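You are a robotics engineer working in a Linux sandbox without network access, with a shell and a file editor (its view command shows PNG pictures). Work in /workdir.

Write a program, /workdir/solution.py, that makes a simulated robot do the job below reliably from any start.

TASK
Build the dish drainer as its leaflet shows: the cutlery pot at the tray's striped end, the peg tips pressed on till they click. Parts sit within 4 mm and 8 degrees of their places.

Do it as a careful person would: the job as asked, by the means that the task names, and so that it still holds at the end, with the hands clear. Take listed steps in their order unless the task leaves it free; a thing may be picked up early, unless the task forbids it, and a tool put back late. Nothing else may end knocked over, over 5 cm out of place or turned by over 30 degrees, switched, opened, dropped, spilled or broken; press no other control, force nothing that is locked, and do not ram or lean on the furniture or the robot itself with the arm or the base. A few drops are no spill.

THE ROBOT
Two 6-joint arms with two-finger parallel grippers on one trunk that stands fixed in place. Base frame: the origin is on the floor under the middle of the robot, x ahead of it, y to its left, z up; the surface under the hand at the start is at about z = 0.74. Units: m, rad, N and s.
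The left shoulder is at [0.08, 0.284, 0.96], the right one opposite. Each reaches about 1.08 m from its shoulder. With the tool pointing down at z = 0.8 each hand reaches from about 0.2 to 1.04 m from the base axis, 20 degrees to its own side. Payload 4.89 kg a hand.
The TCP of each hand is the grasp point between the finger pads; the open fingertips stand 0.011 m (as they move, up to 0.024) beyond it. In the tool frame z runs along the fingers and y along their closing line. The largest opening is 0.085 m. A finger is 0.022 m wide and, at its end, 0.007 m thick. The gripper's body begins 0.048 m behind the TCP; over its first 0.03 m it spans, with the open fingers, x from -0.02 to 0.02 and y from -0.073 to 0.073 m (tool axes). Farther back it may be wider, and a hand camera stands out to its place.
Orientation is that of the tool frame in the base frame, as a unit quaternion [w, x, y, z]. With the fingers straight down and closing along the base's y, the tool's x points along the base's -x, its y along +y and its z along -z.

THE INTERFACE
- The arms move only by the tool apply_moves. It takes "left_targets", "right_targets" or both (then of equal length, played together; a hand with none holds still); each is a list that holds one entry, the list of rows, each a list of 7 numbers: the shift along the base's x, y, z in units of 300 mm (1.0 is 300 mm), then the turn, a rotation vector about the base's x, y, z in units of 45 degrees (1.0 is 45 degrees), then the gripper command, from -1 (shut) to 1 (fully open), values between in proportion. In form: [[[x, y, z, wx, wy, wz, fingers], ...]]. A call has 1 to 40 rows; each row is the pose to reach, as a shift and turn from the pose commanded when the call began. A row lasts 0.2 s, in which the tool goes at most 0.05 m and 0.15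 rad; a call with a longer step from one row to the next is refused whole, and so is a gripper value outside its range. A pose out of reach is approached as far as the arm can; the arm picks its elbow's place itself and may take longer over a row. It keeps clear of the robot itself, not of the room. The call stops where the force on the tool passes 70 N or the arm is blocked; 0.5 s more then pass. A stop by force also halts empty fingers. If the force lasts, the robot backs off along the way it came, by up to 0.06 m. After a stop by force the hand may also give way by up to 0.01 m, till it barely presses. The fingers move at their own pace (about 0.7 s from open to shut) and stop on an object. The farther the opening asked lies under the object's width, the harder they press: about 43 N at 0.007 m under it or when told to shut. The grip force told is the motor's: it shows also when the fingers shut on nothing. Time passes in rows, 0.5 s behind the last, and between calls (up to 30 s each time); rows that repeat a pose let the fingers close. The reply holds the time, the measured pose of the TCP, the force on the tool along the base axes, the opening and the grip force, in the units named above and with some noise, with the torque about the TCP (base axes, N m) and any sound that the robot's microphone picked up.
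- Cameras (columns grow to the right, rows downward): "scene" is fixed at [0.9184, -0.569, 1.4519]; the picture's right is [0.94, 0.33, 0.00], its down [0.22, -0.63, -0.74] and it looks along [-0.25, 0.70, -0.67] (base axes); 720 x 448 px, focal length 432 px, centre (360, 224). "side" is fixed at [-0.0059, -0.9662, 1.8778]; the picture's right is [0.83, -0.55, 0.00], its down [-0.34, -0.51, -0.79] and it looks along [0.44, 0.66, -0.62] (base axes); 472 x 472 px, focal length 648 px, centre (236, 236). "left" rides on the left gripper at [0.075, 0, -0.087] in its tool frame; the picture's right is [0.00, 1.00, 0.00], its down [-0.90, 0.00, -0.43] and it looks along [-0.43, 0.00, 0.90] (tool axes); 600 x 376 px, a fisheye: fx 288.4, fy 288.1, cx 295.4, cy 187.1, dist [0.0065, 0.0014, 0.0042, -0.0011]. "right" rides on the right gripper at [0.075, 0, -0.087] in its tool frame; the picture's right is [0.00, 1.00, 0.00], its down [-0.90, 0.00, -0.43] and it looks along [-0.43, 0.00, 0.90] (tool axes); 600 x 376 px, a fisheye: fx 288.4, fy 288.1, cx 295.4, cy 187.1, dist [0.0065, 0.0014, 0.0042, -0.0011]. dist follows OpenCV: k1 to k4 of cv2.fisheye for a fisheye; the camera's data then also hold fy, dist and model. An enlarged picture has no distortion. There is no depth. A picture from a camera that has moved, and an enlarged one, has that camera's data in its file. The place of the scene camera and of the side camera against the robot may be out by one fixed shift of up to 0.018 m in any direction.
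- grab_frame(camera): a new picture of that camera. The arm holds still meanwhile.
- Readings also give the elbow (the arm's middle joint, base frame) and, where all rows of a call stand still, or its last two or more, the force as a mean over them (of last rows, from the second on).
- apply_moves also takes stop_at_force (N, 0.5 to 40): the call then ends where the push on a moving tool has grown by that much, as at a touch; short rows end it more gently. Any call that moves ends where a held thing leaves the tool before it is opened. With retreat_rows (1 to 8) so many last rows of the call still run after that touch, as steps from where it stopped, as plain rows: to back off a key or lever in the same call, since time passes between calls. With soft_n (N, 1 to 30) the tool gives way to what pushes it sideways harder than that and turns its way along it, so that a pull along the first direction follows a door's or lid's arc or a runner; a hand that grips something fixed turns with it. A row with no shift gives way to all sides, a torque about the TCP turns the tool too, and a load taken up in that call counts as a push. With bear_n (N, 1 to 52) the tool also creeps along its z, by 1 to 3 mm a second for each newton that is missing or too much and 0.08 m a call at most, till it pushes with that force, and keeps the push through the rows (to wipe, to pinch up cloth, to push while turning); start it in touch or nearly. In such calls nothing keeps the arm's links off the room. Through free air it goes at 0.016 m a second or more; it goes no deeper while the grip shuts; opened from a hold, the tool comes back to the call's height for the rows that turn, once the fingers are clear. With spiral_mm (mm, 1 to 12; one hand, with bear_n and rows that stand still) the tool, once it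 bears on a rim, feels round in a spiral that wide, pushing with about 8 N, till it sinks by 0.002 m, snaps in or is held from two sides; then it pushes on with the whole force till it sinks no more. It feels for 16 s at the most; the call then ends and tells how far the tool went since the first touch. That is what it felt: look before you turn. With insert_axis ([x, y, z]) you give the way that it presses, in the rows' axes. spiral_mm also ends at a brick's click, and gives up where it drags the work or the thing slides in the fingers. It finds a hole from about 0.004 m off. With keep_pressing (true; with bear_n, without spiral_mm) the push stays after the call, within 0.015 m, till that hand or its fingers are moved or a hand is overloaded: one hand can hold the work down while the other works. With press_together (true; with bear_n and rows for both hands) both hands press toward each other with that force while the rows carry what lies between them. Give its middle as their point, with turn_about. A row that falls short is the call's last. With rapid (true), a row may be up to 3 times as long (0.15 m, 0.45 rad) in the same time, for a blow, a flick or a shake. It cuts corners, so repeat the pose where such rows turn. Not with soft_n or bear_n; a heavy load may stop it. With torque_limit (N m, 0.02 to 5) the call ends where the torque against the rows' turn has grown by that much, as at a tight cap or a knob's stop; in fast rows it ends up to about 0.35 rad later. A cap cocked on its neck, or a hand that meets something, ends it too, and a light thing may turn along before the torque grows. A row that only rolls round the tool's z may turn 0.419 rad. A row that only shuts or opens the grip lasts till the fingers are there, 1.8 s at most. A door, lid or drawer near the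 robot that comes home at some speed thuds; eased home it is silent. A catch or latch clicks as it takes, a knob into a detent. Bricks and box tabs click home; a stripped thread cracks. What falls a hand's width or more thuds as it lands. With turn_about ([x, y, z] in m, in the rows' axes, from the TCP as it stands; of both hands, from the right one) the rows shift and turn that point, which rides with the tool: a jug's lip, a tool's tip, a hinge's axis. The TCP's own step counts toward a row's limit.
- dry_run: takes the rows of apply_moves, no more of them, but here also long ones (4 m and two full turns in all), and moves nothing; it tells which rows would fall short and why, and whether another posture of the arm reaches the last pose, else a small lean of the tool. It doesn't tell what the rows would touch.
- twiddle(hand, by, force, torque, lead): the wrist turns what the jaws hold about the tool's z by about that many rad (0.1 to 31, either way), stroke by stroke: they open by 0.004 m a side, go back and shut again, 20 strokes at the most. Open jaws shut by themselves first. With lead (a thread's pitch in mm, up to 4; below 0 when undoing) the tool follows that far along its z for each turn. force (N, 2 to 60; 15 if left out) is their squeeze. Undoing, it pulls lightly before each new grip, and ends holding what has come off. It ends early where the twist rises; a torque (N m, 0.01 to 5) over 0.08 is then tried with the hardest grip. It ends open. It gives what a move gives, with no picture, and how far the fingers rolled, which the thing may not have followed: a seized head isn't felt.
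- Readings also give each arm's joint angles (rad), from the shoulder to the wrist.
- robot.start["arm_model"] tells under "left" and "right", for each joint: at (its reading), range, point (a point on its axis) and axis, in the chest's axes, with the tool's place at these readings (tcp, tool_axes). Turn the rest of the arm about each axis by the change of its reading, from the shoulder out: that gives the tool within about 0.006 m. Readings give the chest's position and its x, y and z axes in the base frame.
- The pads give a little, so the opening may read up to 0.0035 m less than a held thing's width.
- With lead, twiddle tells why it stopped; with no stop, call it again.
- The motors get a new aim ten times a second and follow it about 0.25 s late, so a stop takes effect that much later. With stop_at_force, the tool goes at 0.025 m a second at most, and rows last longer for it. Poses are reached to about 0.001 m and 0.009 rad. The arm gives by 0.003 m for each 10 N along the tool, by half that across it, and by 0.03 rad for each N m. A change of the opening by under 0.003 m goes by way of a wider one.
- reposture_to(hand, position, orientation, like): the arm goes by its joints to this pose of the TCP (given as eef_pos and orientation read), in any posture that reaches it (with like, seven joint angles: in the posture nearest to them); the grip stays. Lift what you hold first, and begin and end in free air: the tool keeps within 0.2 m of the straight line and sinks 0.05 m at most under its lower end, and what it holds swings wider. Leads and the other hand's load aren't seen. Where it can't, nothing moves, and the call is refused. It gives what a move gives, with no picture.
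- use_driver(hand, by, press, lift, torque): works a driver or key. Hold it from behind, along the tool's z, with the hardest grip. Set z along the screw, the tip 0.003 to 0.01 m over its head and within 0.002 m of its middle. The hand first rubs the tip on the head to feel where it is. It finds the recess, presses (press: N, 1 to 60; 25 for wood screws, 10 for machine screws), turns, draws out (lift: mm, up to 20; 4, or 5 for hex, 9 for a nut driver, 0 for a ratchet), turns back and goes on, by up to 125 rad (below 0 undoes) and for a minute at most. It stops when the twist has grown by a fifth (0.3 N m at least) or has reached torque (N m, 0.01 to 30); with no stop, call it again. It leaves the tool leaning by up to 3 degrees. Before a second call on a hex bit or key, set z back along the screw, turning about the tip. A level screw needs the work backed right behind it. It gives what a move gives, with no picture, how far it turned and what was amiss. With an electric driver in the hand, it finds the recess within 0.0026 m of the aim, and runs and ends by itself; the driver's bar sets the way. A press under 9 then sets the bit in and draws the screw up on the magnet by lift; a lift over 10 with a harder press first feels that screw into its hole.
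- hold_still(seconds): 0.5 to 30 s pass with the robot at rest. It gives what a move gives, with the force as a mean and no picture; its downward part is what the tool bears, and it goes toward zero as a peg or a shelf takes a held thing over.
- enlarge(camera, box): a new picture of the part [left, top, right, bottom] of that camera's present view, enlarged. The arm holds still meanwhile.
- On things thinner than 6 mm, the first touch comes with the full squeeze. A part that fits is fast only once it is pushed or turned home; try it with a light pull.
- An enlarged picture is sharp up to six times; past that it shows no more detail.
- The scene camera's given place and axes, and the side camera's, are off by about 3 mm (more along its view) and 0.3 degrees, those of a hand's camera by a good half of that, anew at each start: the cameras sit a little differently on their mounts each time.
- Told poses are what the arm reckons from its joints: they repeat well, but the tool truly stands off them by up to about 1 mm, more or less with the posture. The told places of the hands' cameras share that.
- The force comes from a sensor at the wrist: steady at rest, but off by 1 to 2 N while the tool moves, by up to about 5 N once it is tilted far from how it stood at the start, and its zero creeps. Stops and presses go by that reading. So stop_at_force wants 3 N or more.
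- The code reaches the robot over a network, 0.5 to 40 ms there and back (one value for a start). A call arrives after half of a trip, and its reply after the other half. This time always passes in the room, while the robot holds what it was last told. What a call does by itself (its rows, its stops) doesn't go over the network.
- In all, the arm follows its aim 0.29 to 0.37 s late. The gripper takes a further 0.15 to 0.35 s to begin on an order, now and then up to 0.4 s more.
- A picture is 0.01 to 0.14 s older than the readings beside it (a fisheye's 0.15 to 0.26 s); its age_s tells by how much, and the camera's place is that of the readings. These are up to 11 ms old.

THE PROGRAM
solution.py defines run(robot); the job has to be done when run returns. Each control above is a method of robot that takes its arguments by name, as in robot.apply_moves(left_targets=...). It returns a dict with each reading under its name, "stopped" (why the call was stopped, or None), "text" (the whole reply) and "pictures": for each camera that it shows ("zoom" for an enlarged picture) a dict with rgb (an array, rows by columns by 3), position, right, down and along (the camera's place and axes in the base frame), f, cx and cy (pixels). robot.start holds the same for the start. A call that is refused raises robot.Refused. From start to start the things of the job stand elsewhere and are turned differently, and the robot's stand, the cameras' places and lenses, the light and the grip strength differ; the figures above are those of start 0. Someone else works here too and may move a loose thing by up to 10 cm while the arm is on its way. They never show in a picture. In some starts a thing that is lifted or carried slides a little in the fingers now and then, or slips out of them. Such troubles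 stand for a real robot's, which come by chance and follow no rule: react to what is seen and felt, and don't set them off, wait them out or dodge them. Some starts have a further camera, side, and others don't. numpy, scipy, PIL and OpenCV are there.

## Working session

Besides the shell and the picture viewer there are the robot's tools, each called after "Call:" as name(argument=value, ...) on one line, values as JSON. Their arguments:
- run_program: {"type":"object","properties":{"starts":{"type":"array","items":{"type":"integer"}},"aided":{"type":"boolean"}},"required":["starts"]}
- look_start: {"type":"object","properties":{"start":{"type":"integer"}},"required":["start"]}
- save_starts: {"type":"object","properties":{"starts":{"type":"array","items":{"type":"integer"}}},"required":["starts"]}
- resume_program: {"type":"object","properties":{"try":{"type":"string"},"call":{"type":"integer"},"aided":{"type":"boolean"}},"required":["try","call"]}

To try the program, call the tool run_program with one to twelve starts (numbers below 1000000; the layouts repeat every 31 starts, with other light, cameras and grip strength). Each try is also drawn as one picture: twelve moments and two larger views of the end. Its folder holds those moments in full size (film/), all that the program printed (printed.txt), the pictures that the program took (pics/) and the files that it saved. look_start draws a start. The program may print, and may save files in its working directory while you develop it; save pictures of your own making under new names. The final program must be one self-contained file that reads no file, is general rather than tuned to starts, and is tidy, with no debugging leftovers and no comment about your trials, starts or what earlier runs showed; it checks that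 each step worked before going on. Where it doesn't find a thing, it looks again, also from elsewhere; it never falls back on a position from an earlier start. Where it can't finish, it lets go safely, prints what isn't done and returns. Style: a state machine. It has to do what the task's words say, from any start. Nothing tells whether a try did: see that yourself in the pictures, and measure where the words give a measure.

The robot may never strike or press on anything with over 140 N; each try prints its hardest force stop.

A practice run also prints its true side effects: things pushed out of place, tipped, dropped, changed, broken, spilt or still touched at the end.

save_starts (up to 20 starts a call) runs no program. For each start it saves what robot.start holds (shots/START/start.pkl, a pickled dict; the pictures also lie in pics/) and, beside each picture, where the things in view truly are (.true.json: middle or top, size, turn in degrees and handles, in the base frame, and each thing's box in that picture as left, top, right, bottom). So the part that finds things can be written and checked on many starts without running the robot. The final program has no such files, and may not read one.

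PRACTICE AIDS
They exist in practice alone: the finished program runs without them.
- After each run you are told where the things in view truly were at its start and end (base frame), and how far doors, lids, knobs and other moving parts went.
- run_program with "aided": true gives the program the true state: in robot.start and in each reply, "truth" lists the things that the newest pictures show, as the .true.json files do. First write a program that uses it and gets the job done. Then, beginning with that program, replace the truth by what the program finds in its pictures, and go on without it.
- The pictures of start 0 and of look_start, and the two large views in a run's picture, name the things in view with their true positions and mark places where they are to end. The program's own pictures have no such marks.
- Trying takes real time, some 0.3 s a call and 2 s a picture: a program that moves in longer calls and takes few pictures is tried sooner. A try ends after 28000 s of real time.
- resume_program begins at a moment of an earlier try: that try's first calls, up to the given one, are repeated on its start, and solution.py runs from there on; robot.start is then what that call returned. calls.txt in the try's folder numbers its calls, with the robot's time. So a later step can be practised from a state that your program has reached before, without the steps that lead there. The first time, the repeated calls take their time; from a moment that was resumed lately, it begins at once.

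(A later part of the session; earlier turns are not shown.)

```bash
cd /workdir/runs && for d in 033_start*; do echo "== $d"; cat $d/printed.txt | tail -8; done; ls 033_start144 033_start144/film; ls 033_start157/pics | grep png | head -40; cat ../dev/mont.py; grep -c -i click 033_start*/calls.txt; head -5 033_start157/calls.txt
```

```text
== 033_start136
Setback in carry: the rail has slipped out of the fingers.
The drainer is built.
== 033_start141
The drainer is built.
== 033_start144
The drainer is built.
== 033_start145
The drainer is built.
== 033_start146
The drainer is built.
== 033_start147
The drainer is built.
== 033_start148
Setback in grasp: the divider has slipped out of the fingers.
The drainer is built.
== 033_start150
The drainer is built.
== 033_start152
The drainer is built.
== 033_start155
Setback in approach: the rail is not where it should be.
The drainer is built.
== 033_start156
Setback in approach: the rail is not where it should be.
The drainer is built.
== 033_start157
Setback in check: the bearer sits askew.
The drainer is built.
033_start144:
calls.txt
film
film.png
pics
printed.txt
solution.py

033_start144/film:
00_0s.png
01_31s.png
02_89s.png
03_109s.png
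04_136s.png
05_177s.png
06_223s.png
07_283s.png
08_354s.png
09_423s.png
10_523s.png
11_630s.png
000_left.png
000_right.png
000_scene.png
000_side.png
001_left.png
002_right.png
006_zoom.png
008_zoom.png
010_zoom.png
014_zoom.png
016_zoom.png
019_zoom.png
021_right.png
024_right.png
026_right.png
030_left.png
033_left.png
035_left.png
038_left.png
039_zoom.png
048_left.png
049_zoom.png
052_left.png
053_zoom.png
061_zoom.png
062_left.png
063_zoom.png
072_left.png
073_zoom.png
076_left.png
077_zoom.png
085_left.png
086_zoom.png
089_left.png
090_zoom.png
098_zoom.png
099_left.png
100_zoom.png
109_left.png
110_zoom.png
# mont.py RUN height cols n1 n2 ... (numbers of pics, or fNN for film frames)
import sys,glob,cv2,numpy as np
r=sys.argv[1];H=int(sys.argv[2]);C=int(sys.argv[3]);ims=[]
for a in sys.argv[4:]:
    if ':' in a:r,a=a.split(':')
    f=glob.glob(f'/workdir/runs/{r}/film/{a[1:]}_*.png' if a[0]=='f' else f'/workdir/runs/{r}/pics/{int(a):03d}_*.png')[0]
    im=cv2.imread(f);im=cv2.resize(im,(int(im.shape[1]*H/im.shape[0]),H),interpolation=cv2.INTER_AREA);cv2.putText(im,r[-3:]+' '+f.split('/')[-1][:-4],(40,18),0,0.55,(255,0,255),2);ims.append(im)
R=[np.hstack(ims[i:i+C]) for i in range(0,len(ims),C)];W=max(x.shape[1] for x in R)
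cv2.imwrite('/workdir/view/a.png',np.vstack([np.pad(x,((0,0),(0,W-x.shape[1]),(0,0))) for x in R]))
033_start136/calls.txt:0
033_start141/calls.txt:0
033_start144/calls.txt:0
033_start145/calls.txt:0
033_start146/calls.txt:0
033_start147/calls.txt:0
033_start148/calls.txt:0
033_start150/calls.txt:0
033_start152/calls.txt:0
033_start155/calls.txt:0
033_start156/calls.txt:0
033_start157/calls.txt:0
1 0.1 s grab_frame
2 0.1 s grab_frame
3 4.9 s apply_moves
4 6.9 s apply_moves
5 6.9 s enlarge
```

```bash
cd /workdir && python -m pyflakes solution.py 2>/dev/null; grep -n -i -E "open\(|imwrite|pickle|truth|debug|start ?[0-9]|TODO|np\.load|np\.save" solution.py; head -40 solution.py
```

```text
"""Build the dish drainer in the order of its leaflet.

The left hand lays the bearers and the rails; the right hand sets the long pegs, the pot, the
tips, the divider and the short pegs. Parts are found by fitting their outlines to the edges in
the hand cameras' pictures. The state machine is the class Job at the end of the file.
"""
import itertools
import re
from collections import namedtuple
from functools import cached_property, lru_cache

import cv2
import numpy as np
from numpy.linalg import inv, norm
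from scipy.spatial import cKDTree
from scipy.spatial.transform import Rotation

MM = 0.001
DEG = np.pi / 180
X, Y, Z = np.eye(3)
DICE = np.random.default_rng(0)


# ------------------------------------------------------------------------------------ geometry

def unit(v):
    return v / (norm(v, axis=-1, keepdims=True) + 1e-12)


def dot(a, b):
    return (a * b).sum(-1)


def ramp(v, zero, one):
    return np.clip((v - zero) / (one - zero), 0, 1)


def span(half, step):
    """Evenly spaced values from -half to half, with 0 among them."""
    n = int(round(half / step))
```

```bash
cd /workdir/dev && python mont.py 033_start144 448 2 f00 f11 && cp ../view/a.png ../view/b.png && python mont.py 033_start157 330 4 48 49 52 53 61 62 63 72 73 76 77 85; grep -n -i click ../solution.py
```

```text
813:        self.clicked = False
823:        self.clicked |= bool(re.search("heard.*(snap|click)", self.text))
1931:        part.base, hand.clicked = None, False
1973:        if not (-5 * MM < high < allowed or hand.clicked):
1985:        if seat.shape is TIP and not self.hand.clicked:
1993:        """Press harder on a tip that has not clicked, with the ends of the shut fingers."""
2002:        self.silent_tips += not hand.clicked
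2003:        hand.clicked = True
2126:        undone += ["a tip has not clicked, though it was pressed hard"] * self.silent_tips
```

View /workdir/view/b.png

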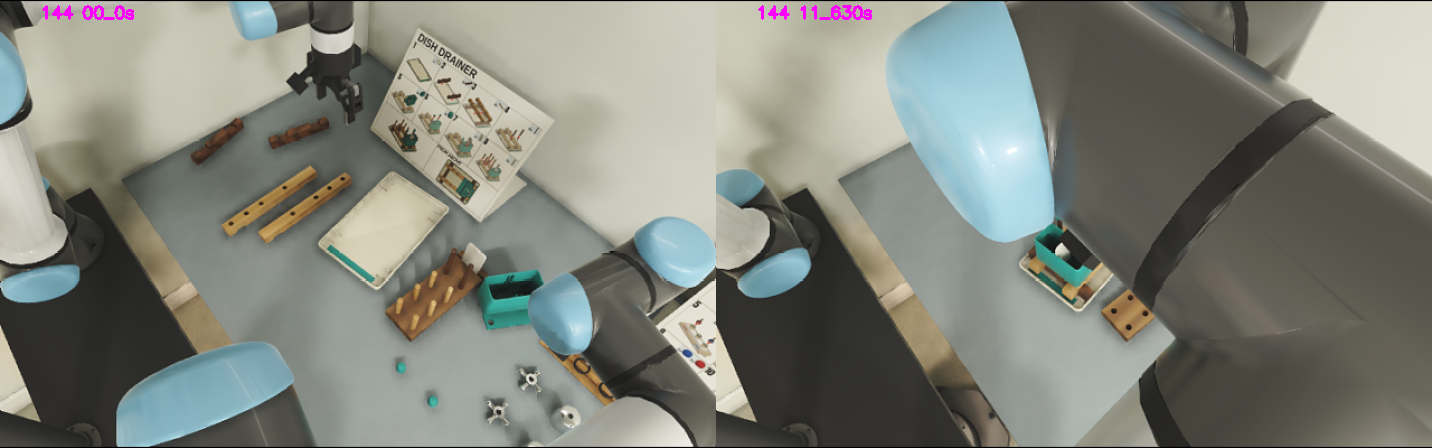

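View /workdir/view/a.png

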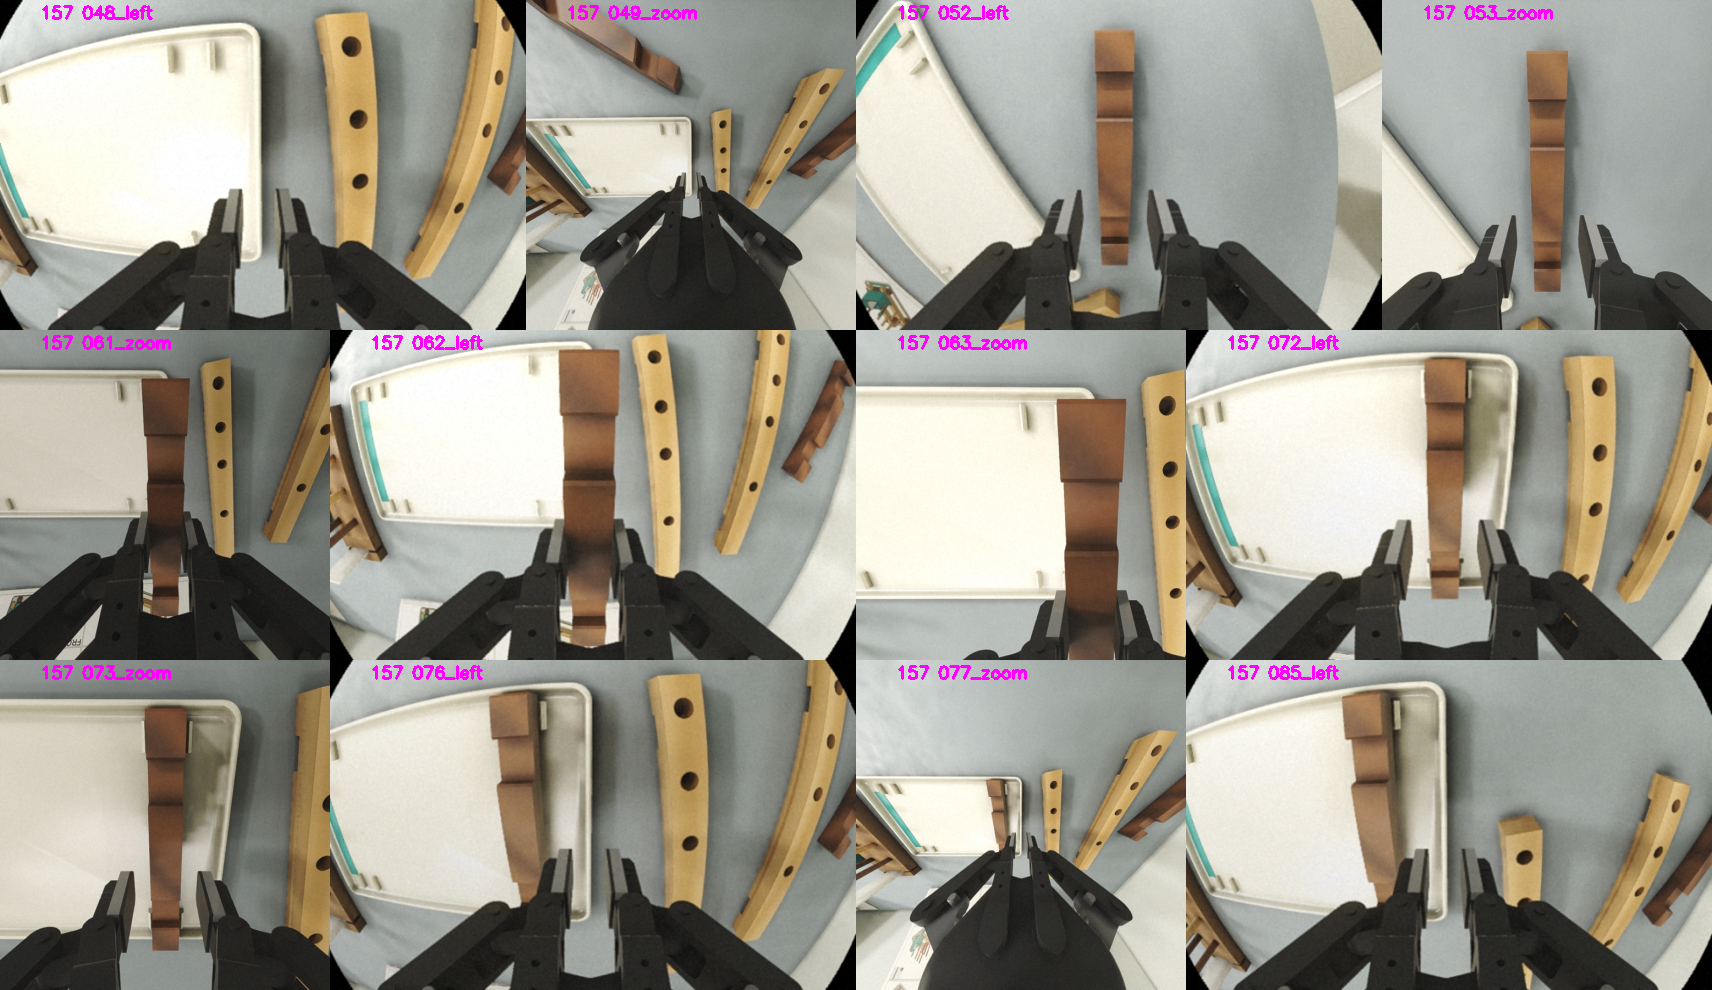

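```bash
cd /workdir/dev && N=$(ls ../runs/033_start157/pics | grep png | sed 's/_.*//' | awk '$1+0>=89{print $1+0}' | head -16 | tr '\n' ' '); echo $N; python mont.py 033_start157 300 4 $N
```

```text
89 90 98 99 100 109 110 116 117 124 125 126 135 136 138 139
```

View /workdir/view/a.png

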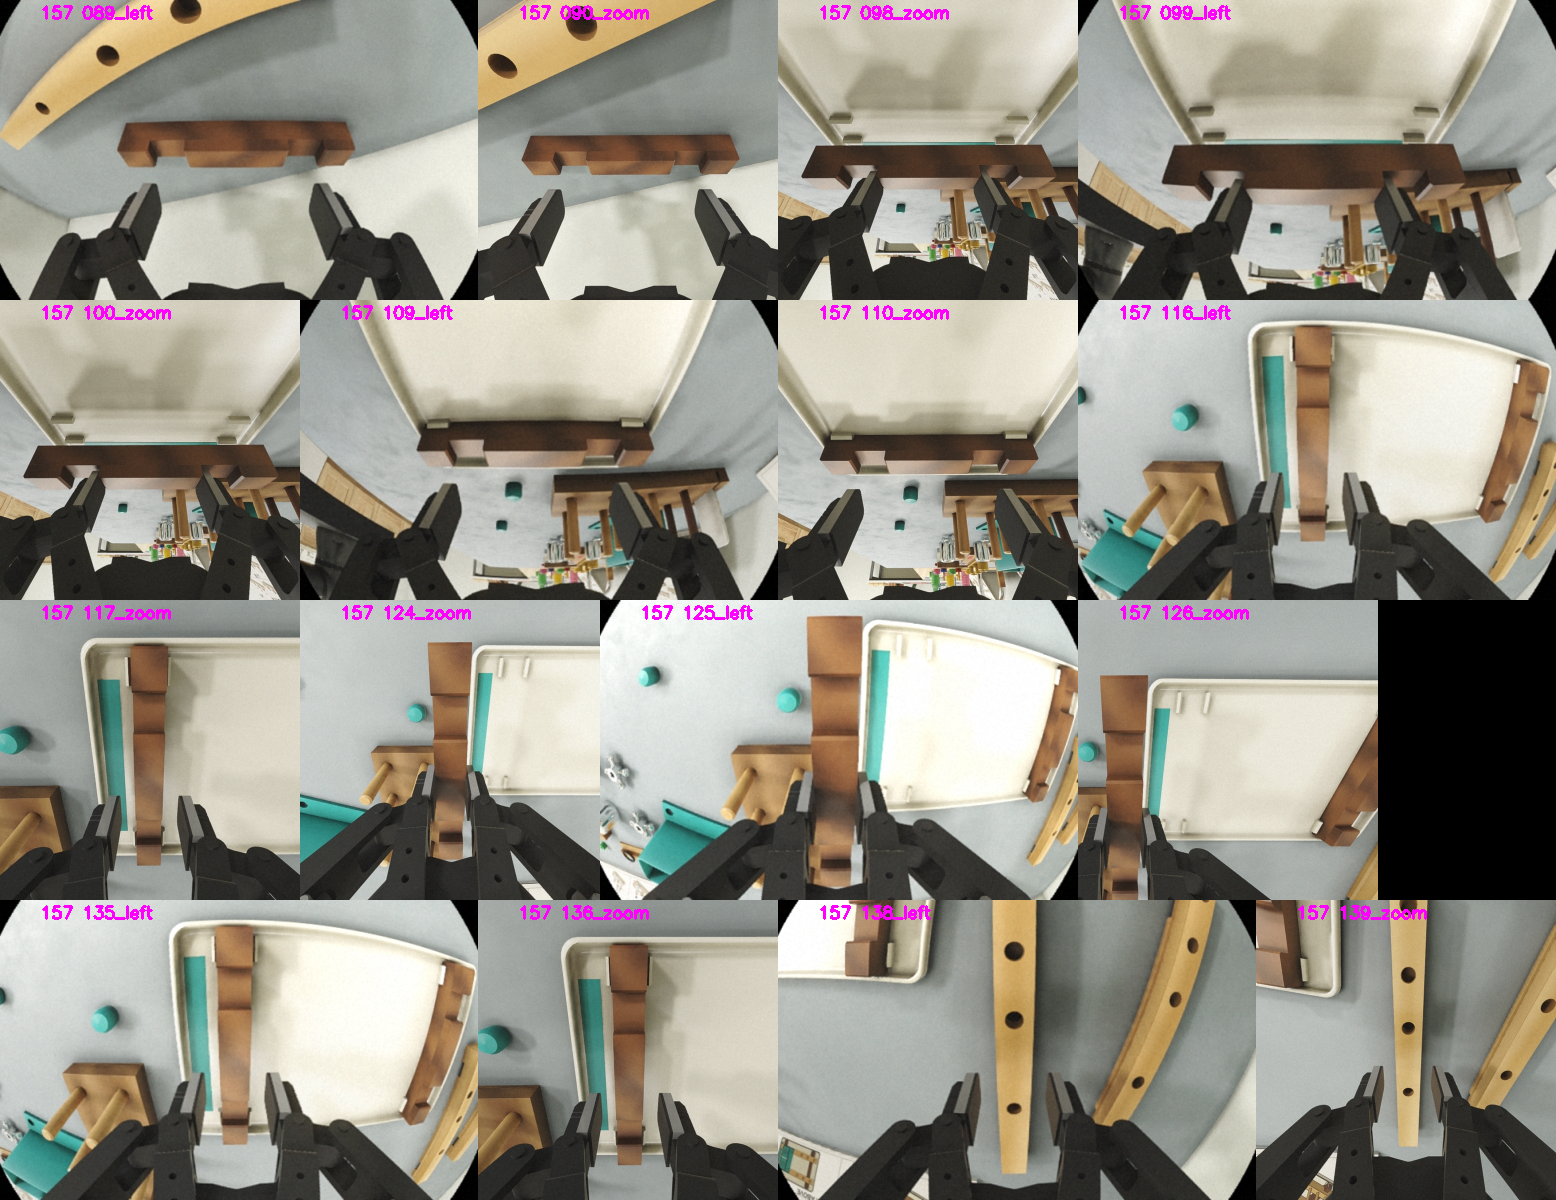

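View /workdir/runs/033_start144/film.png

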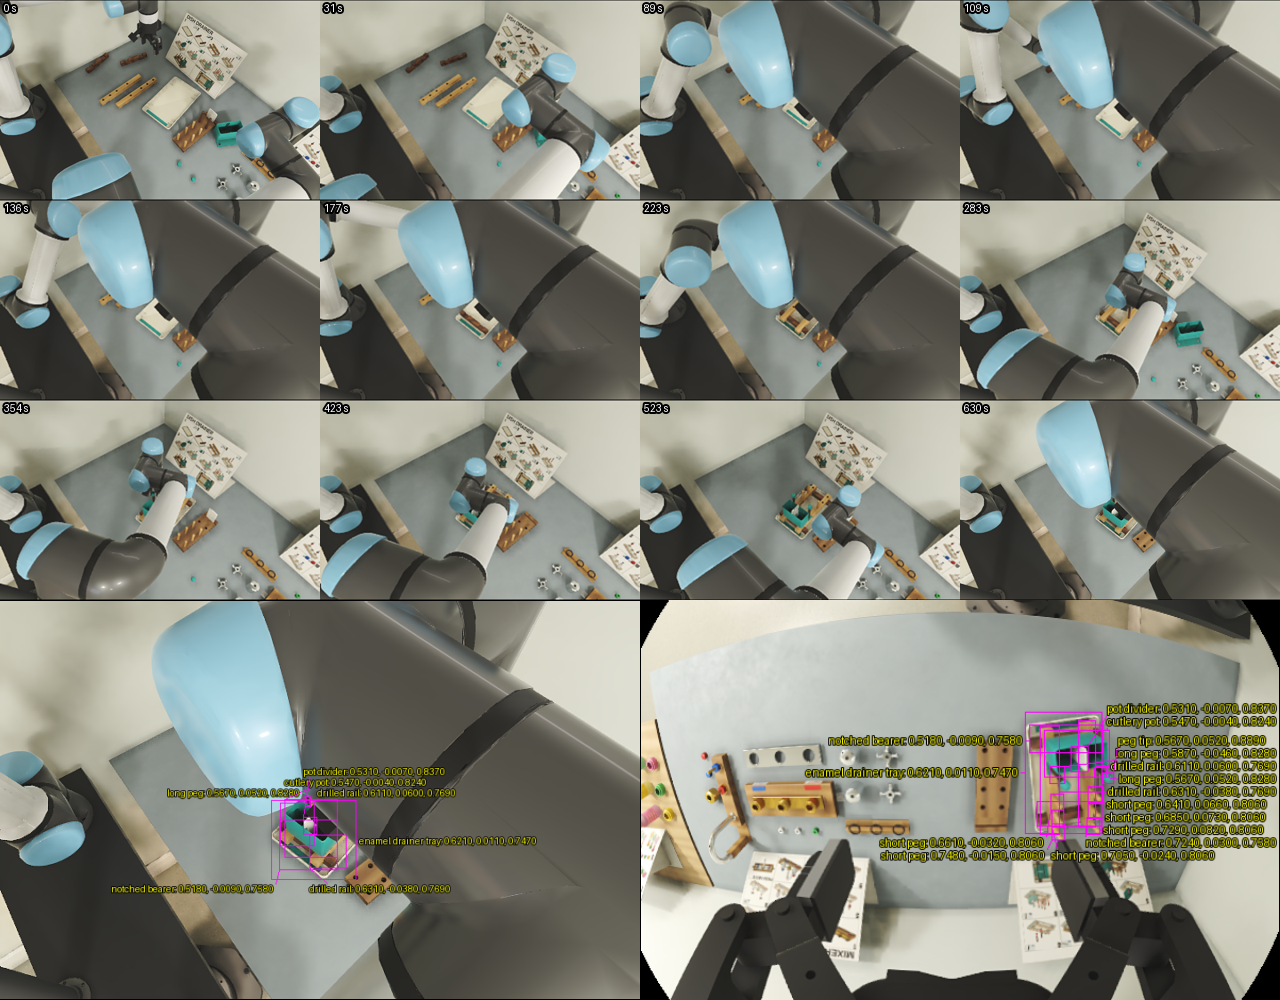

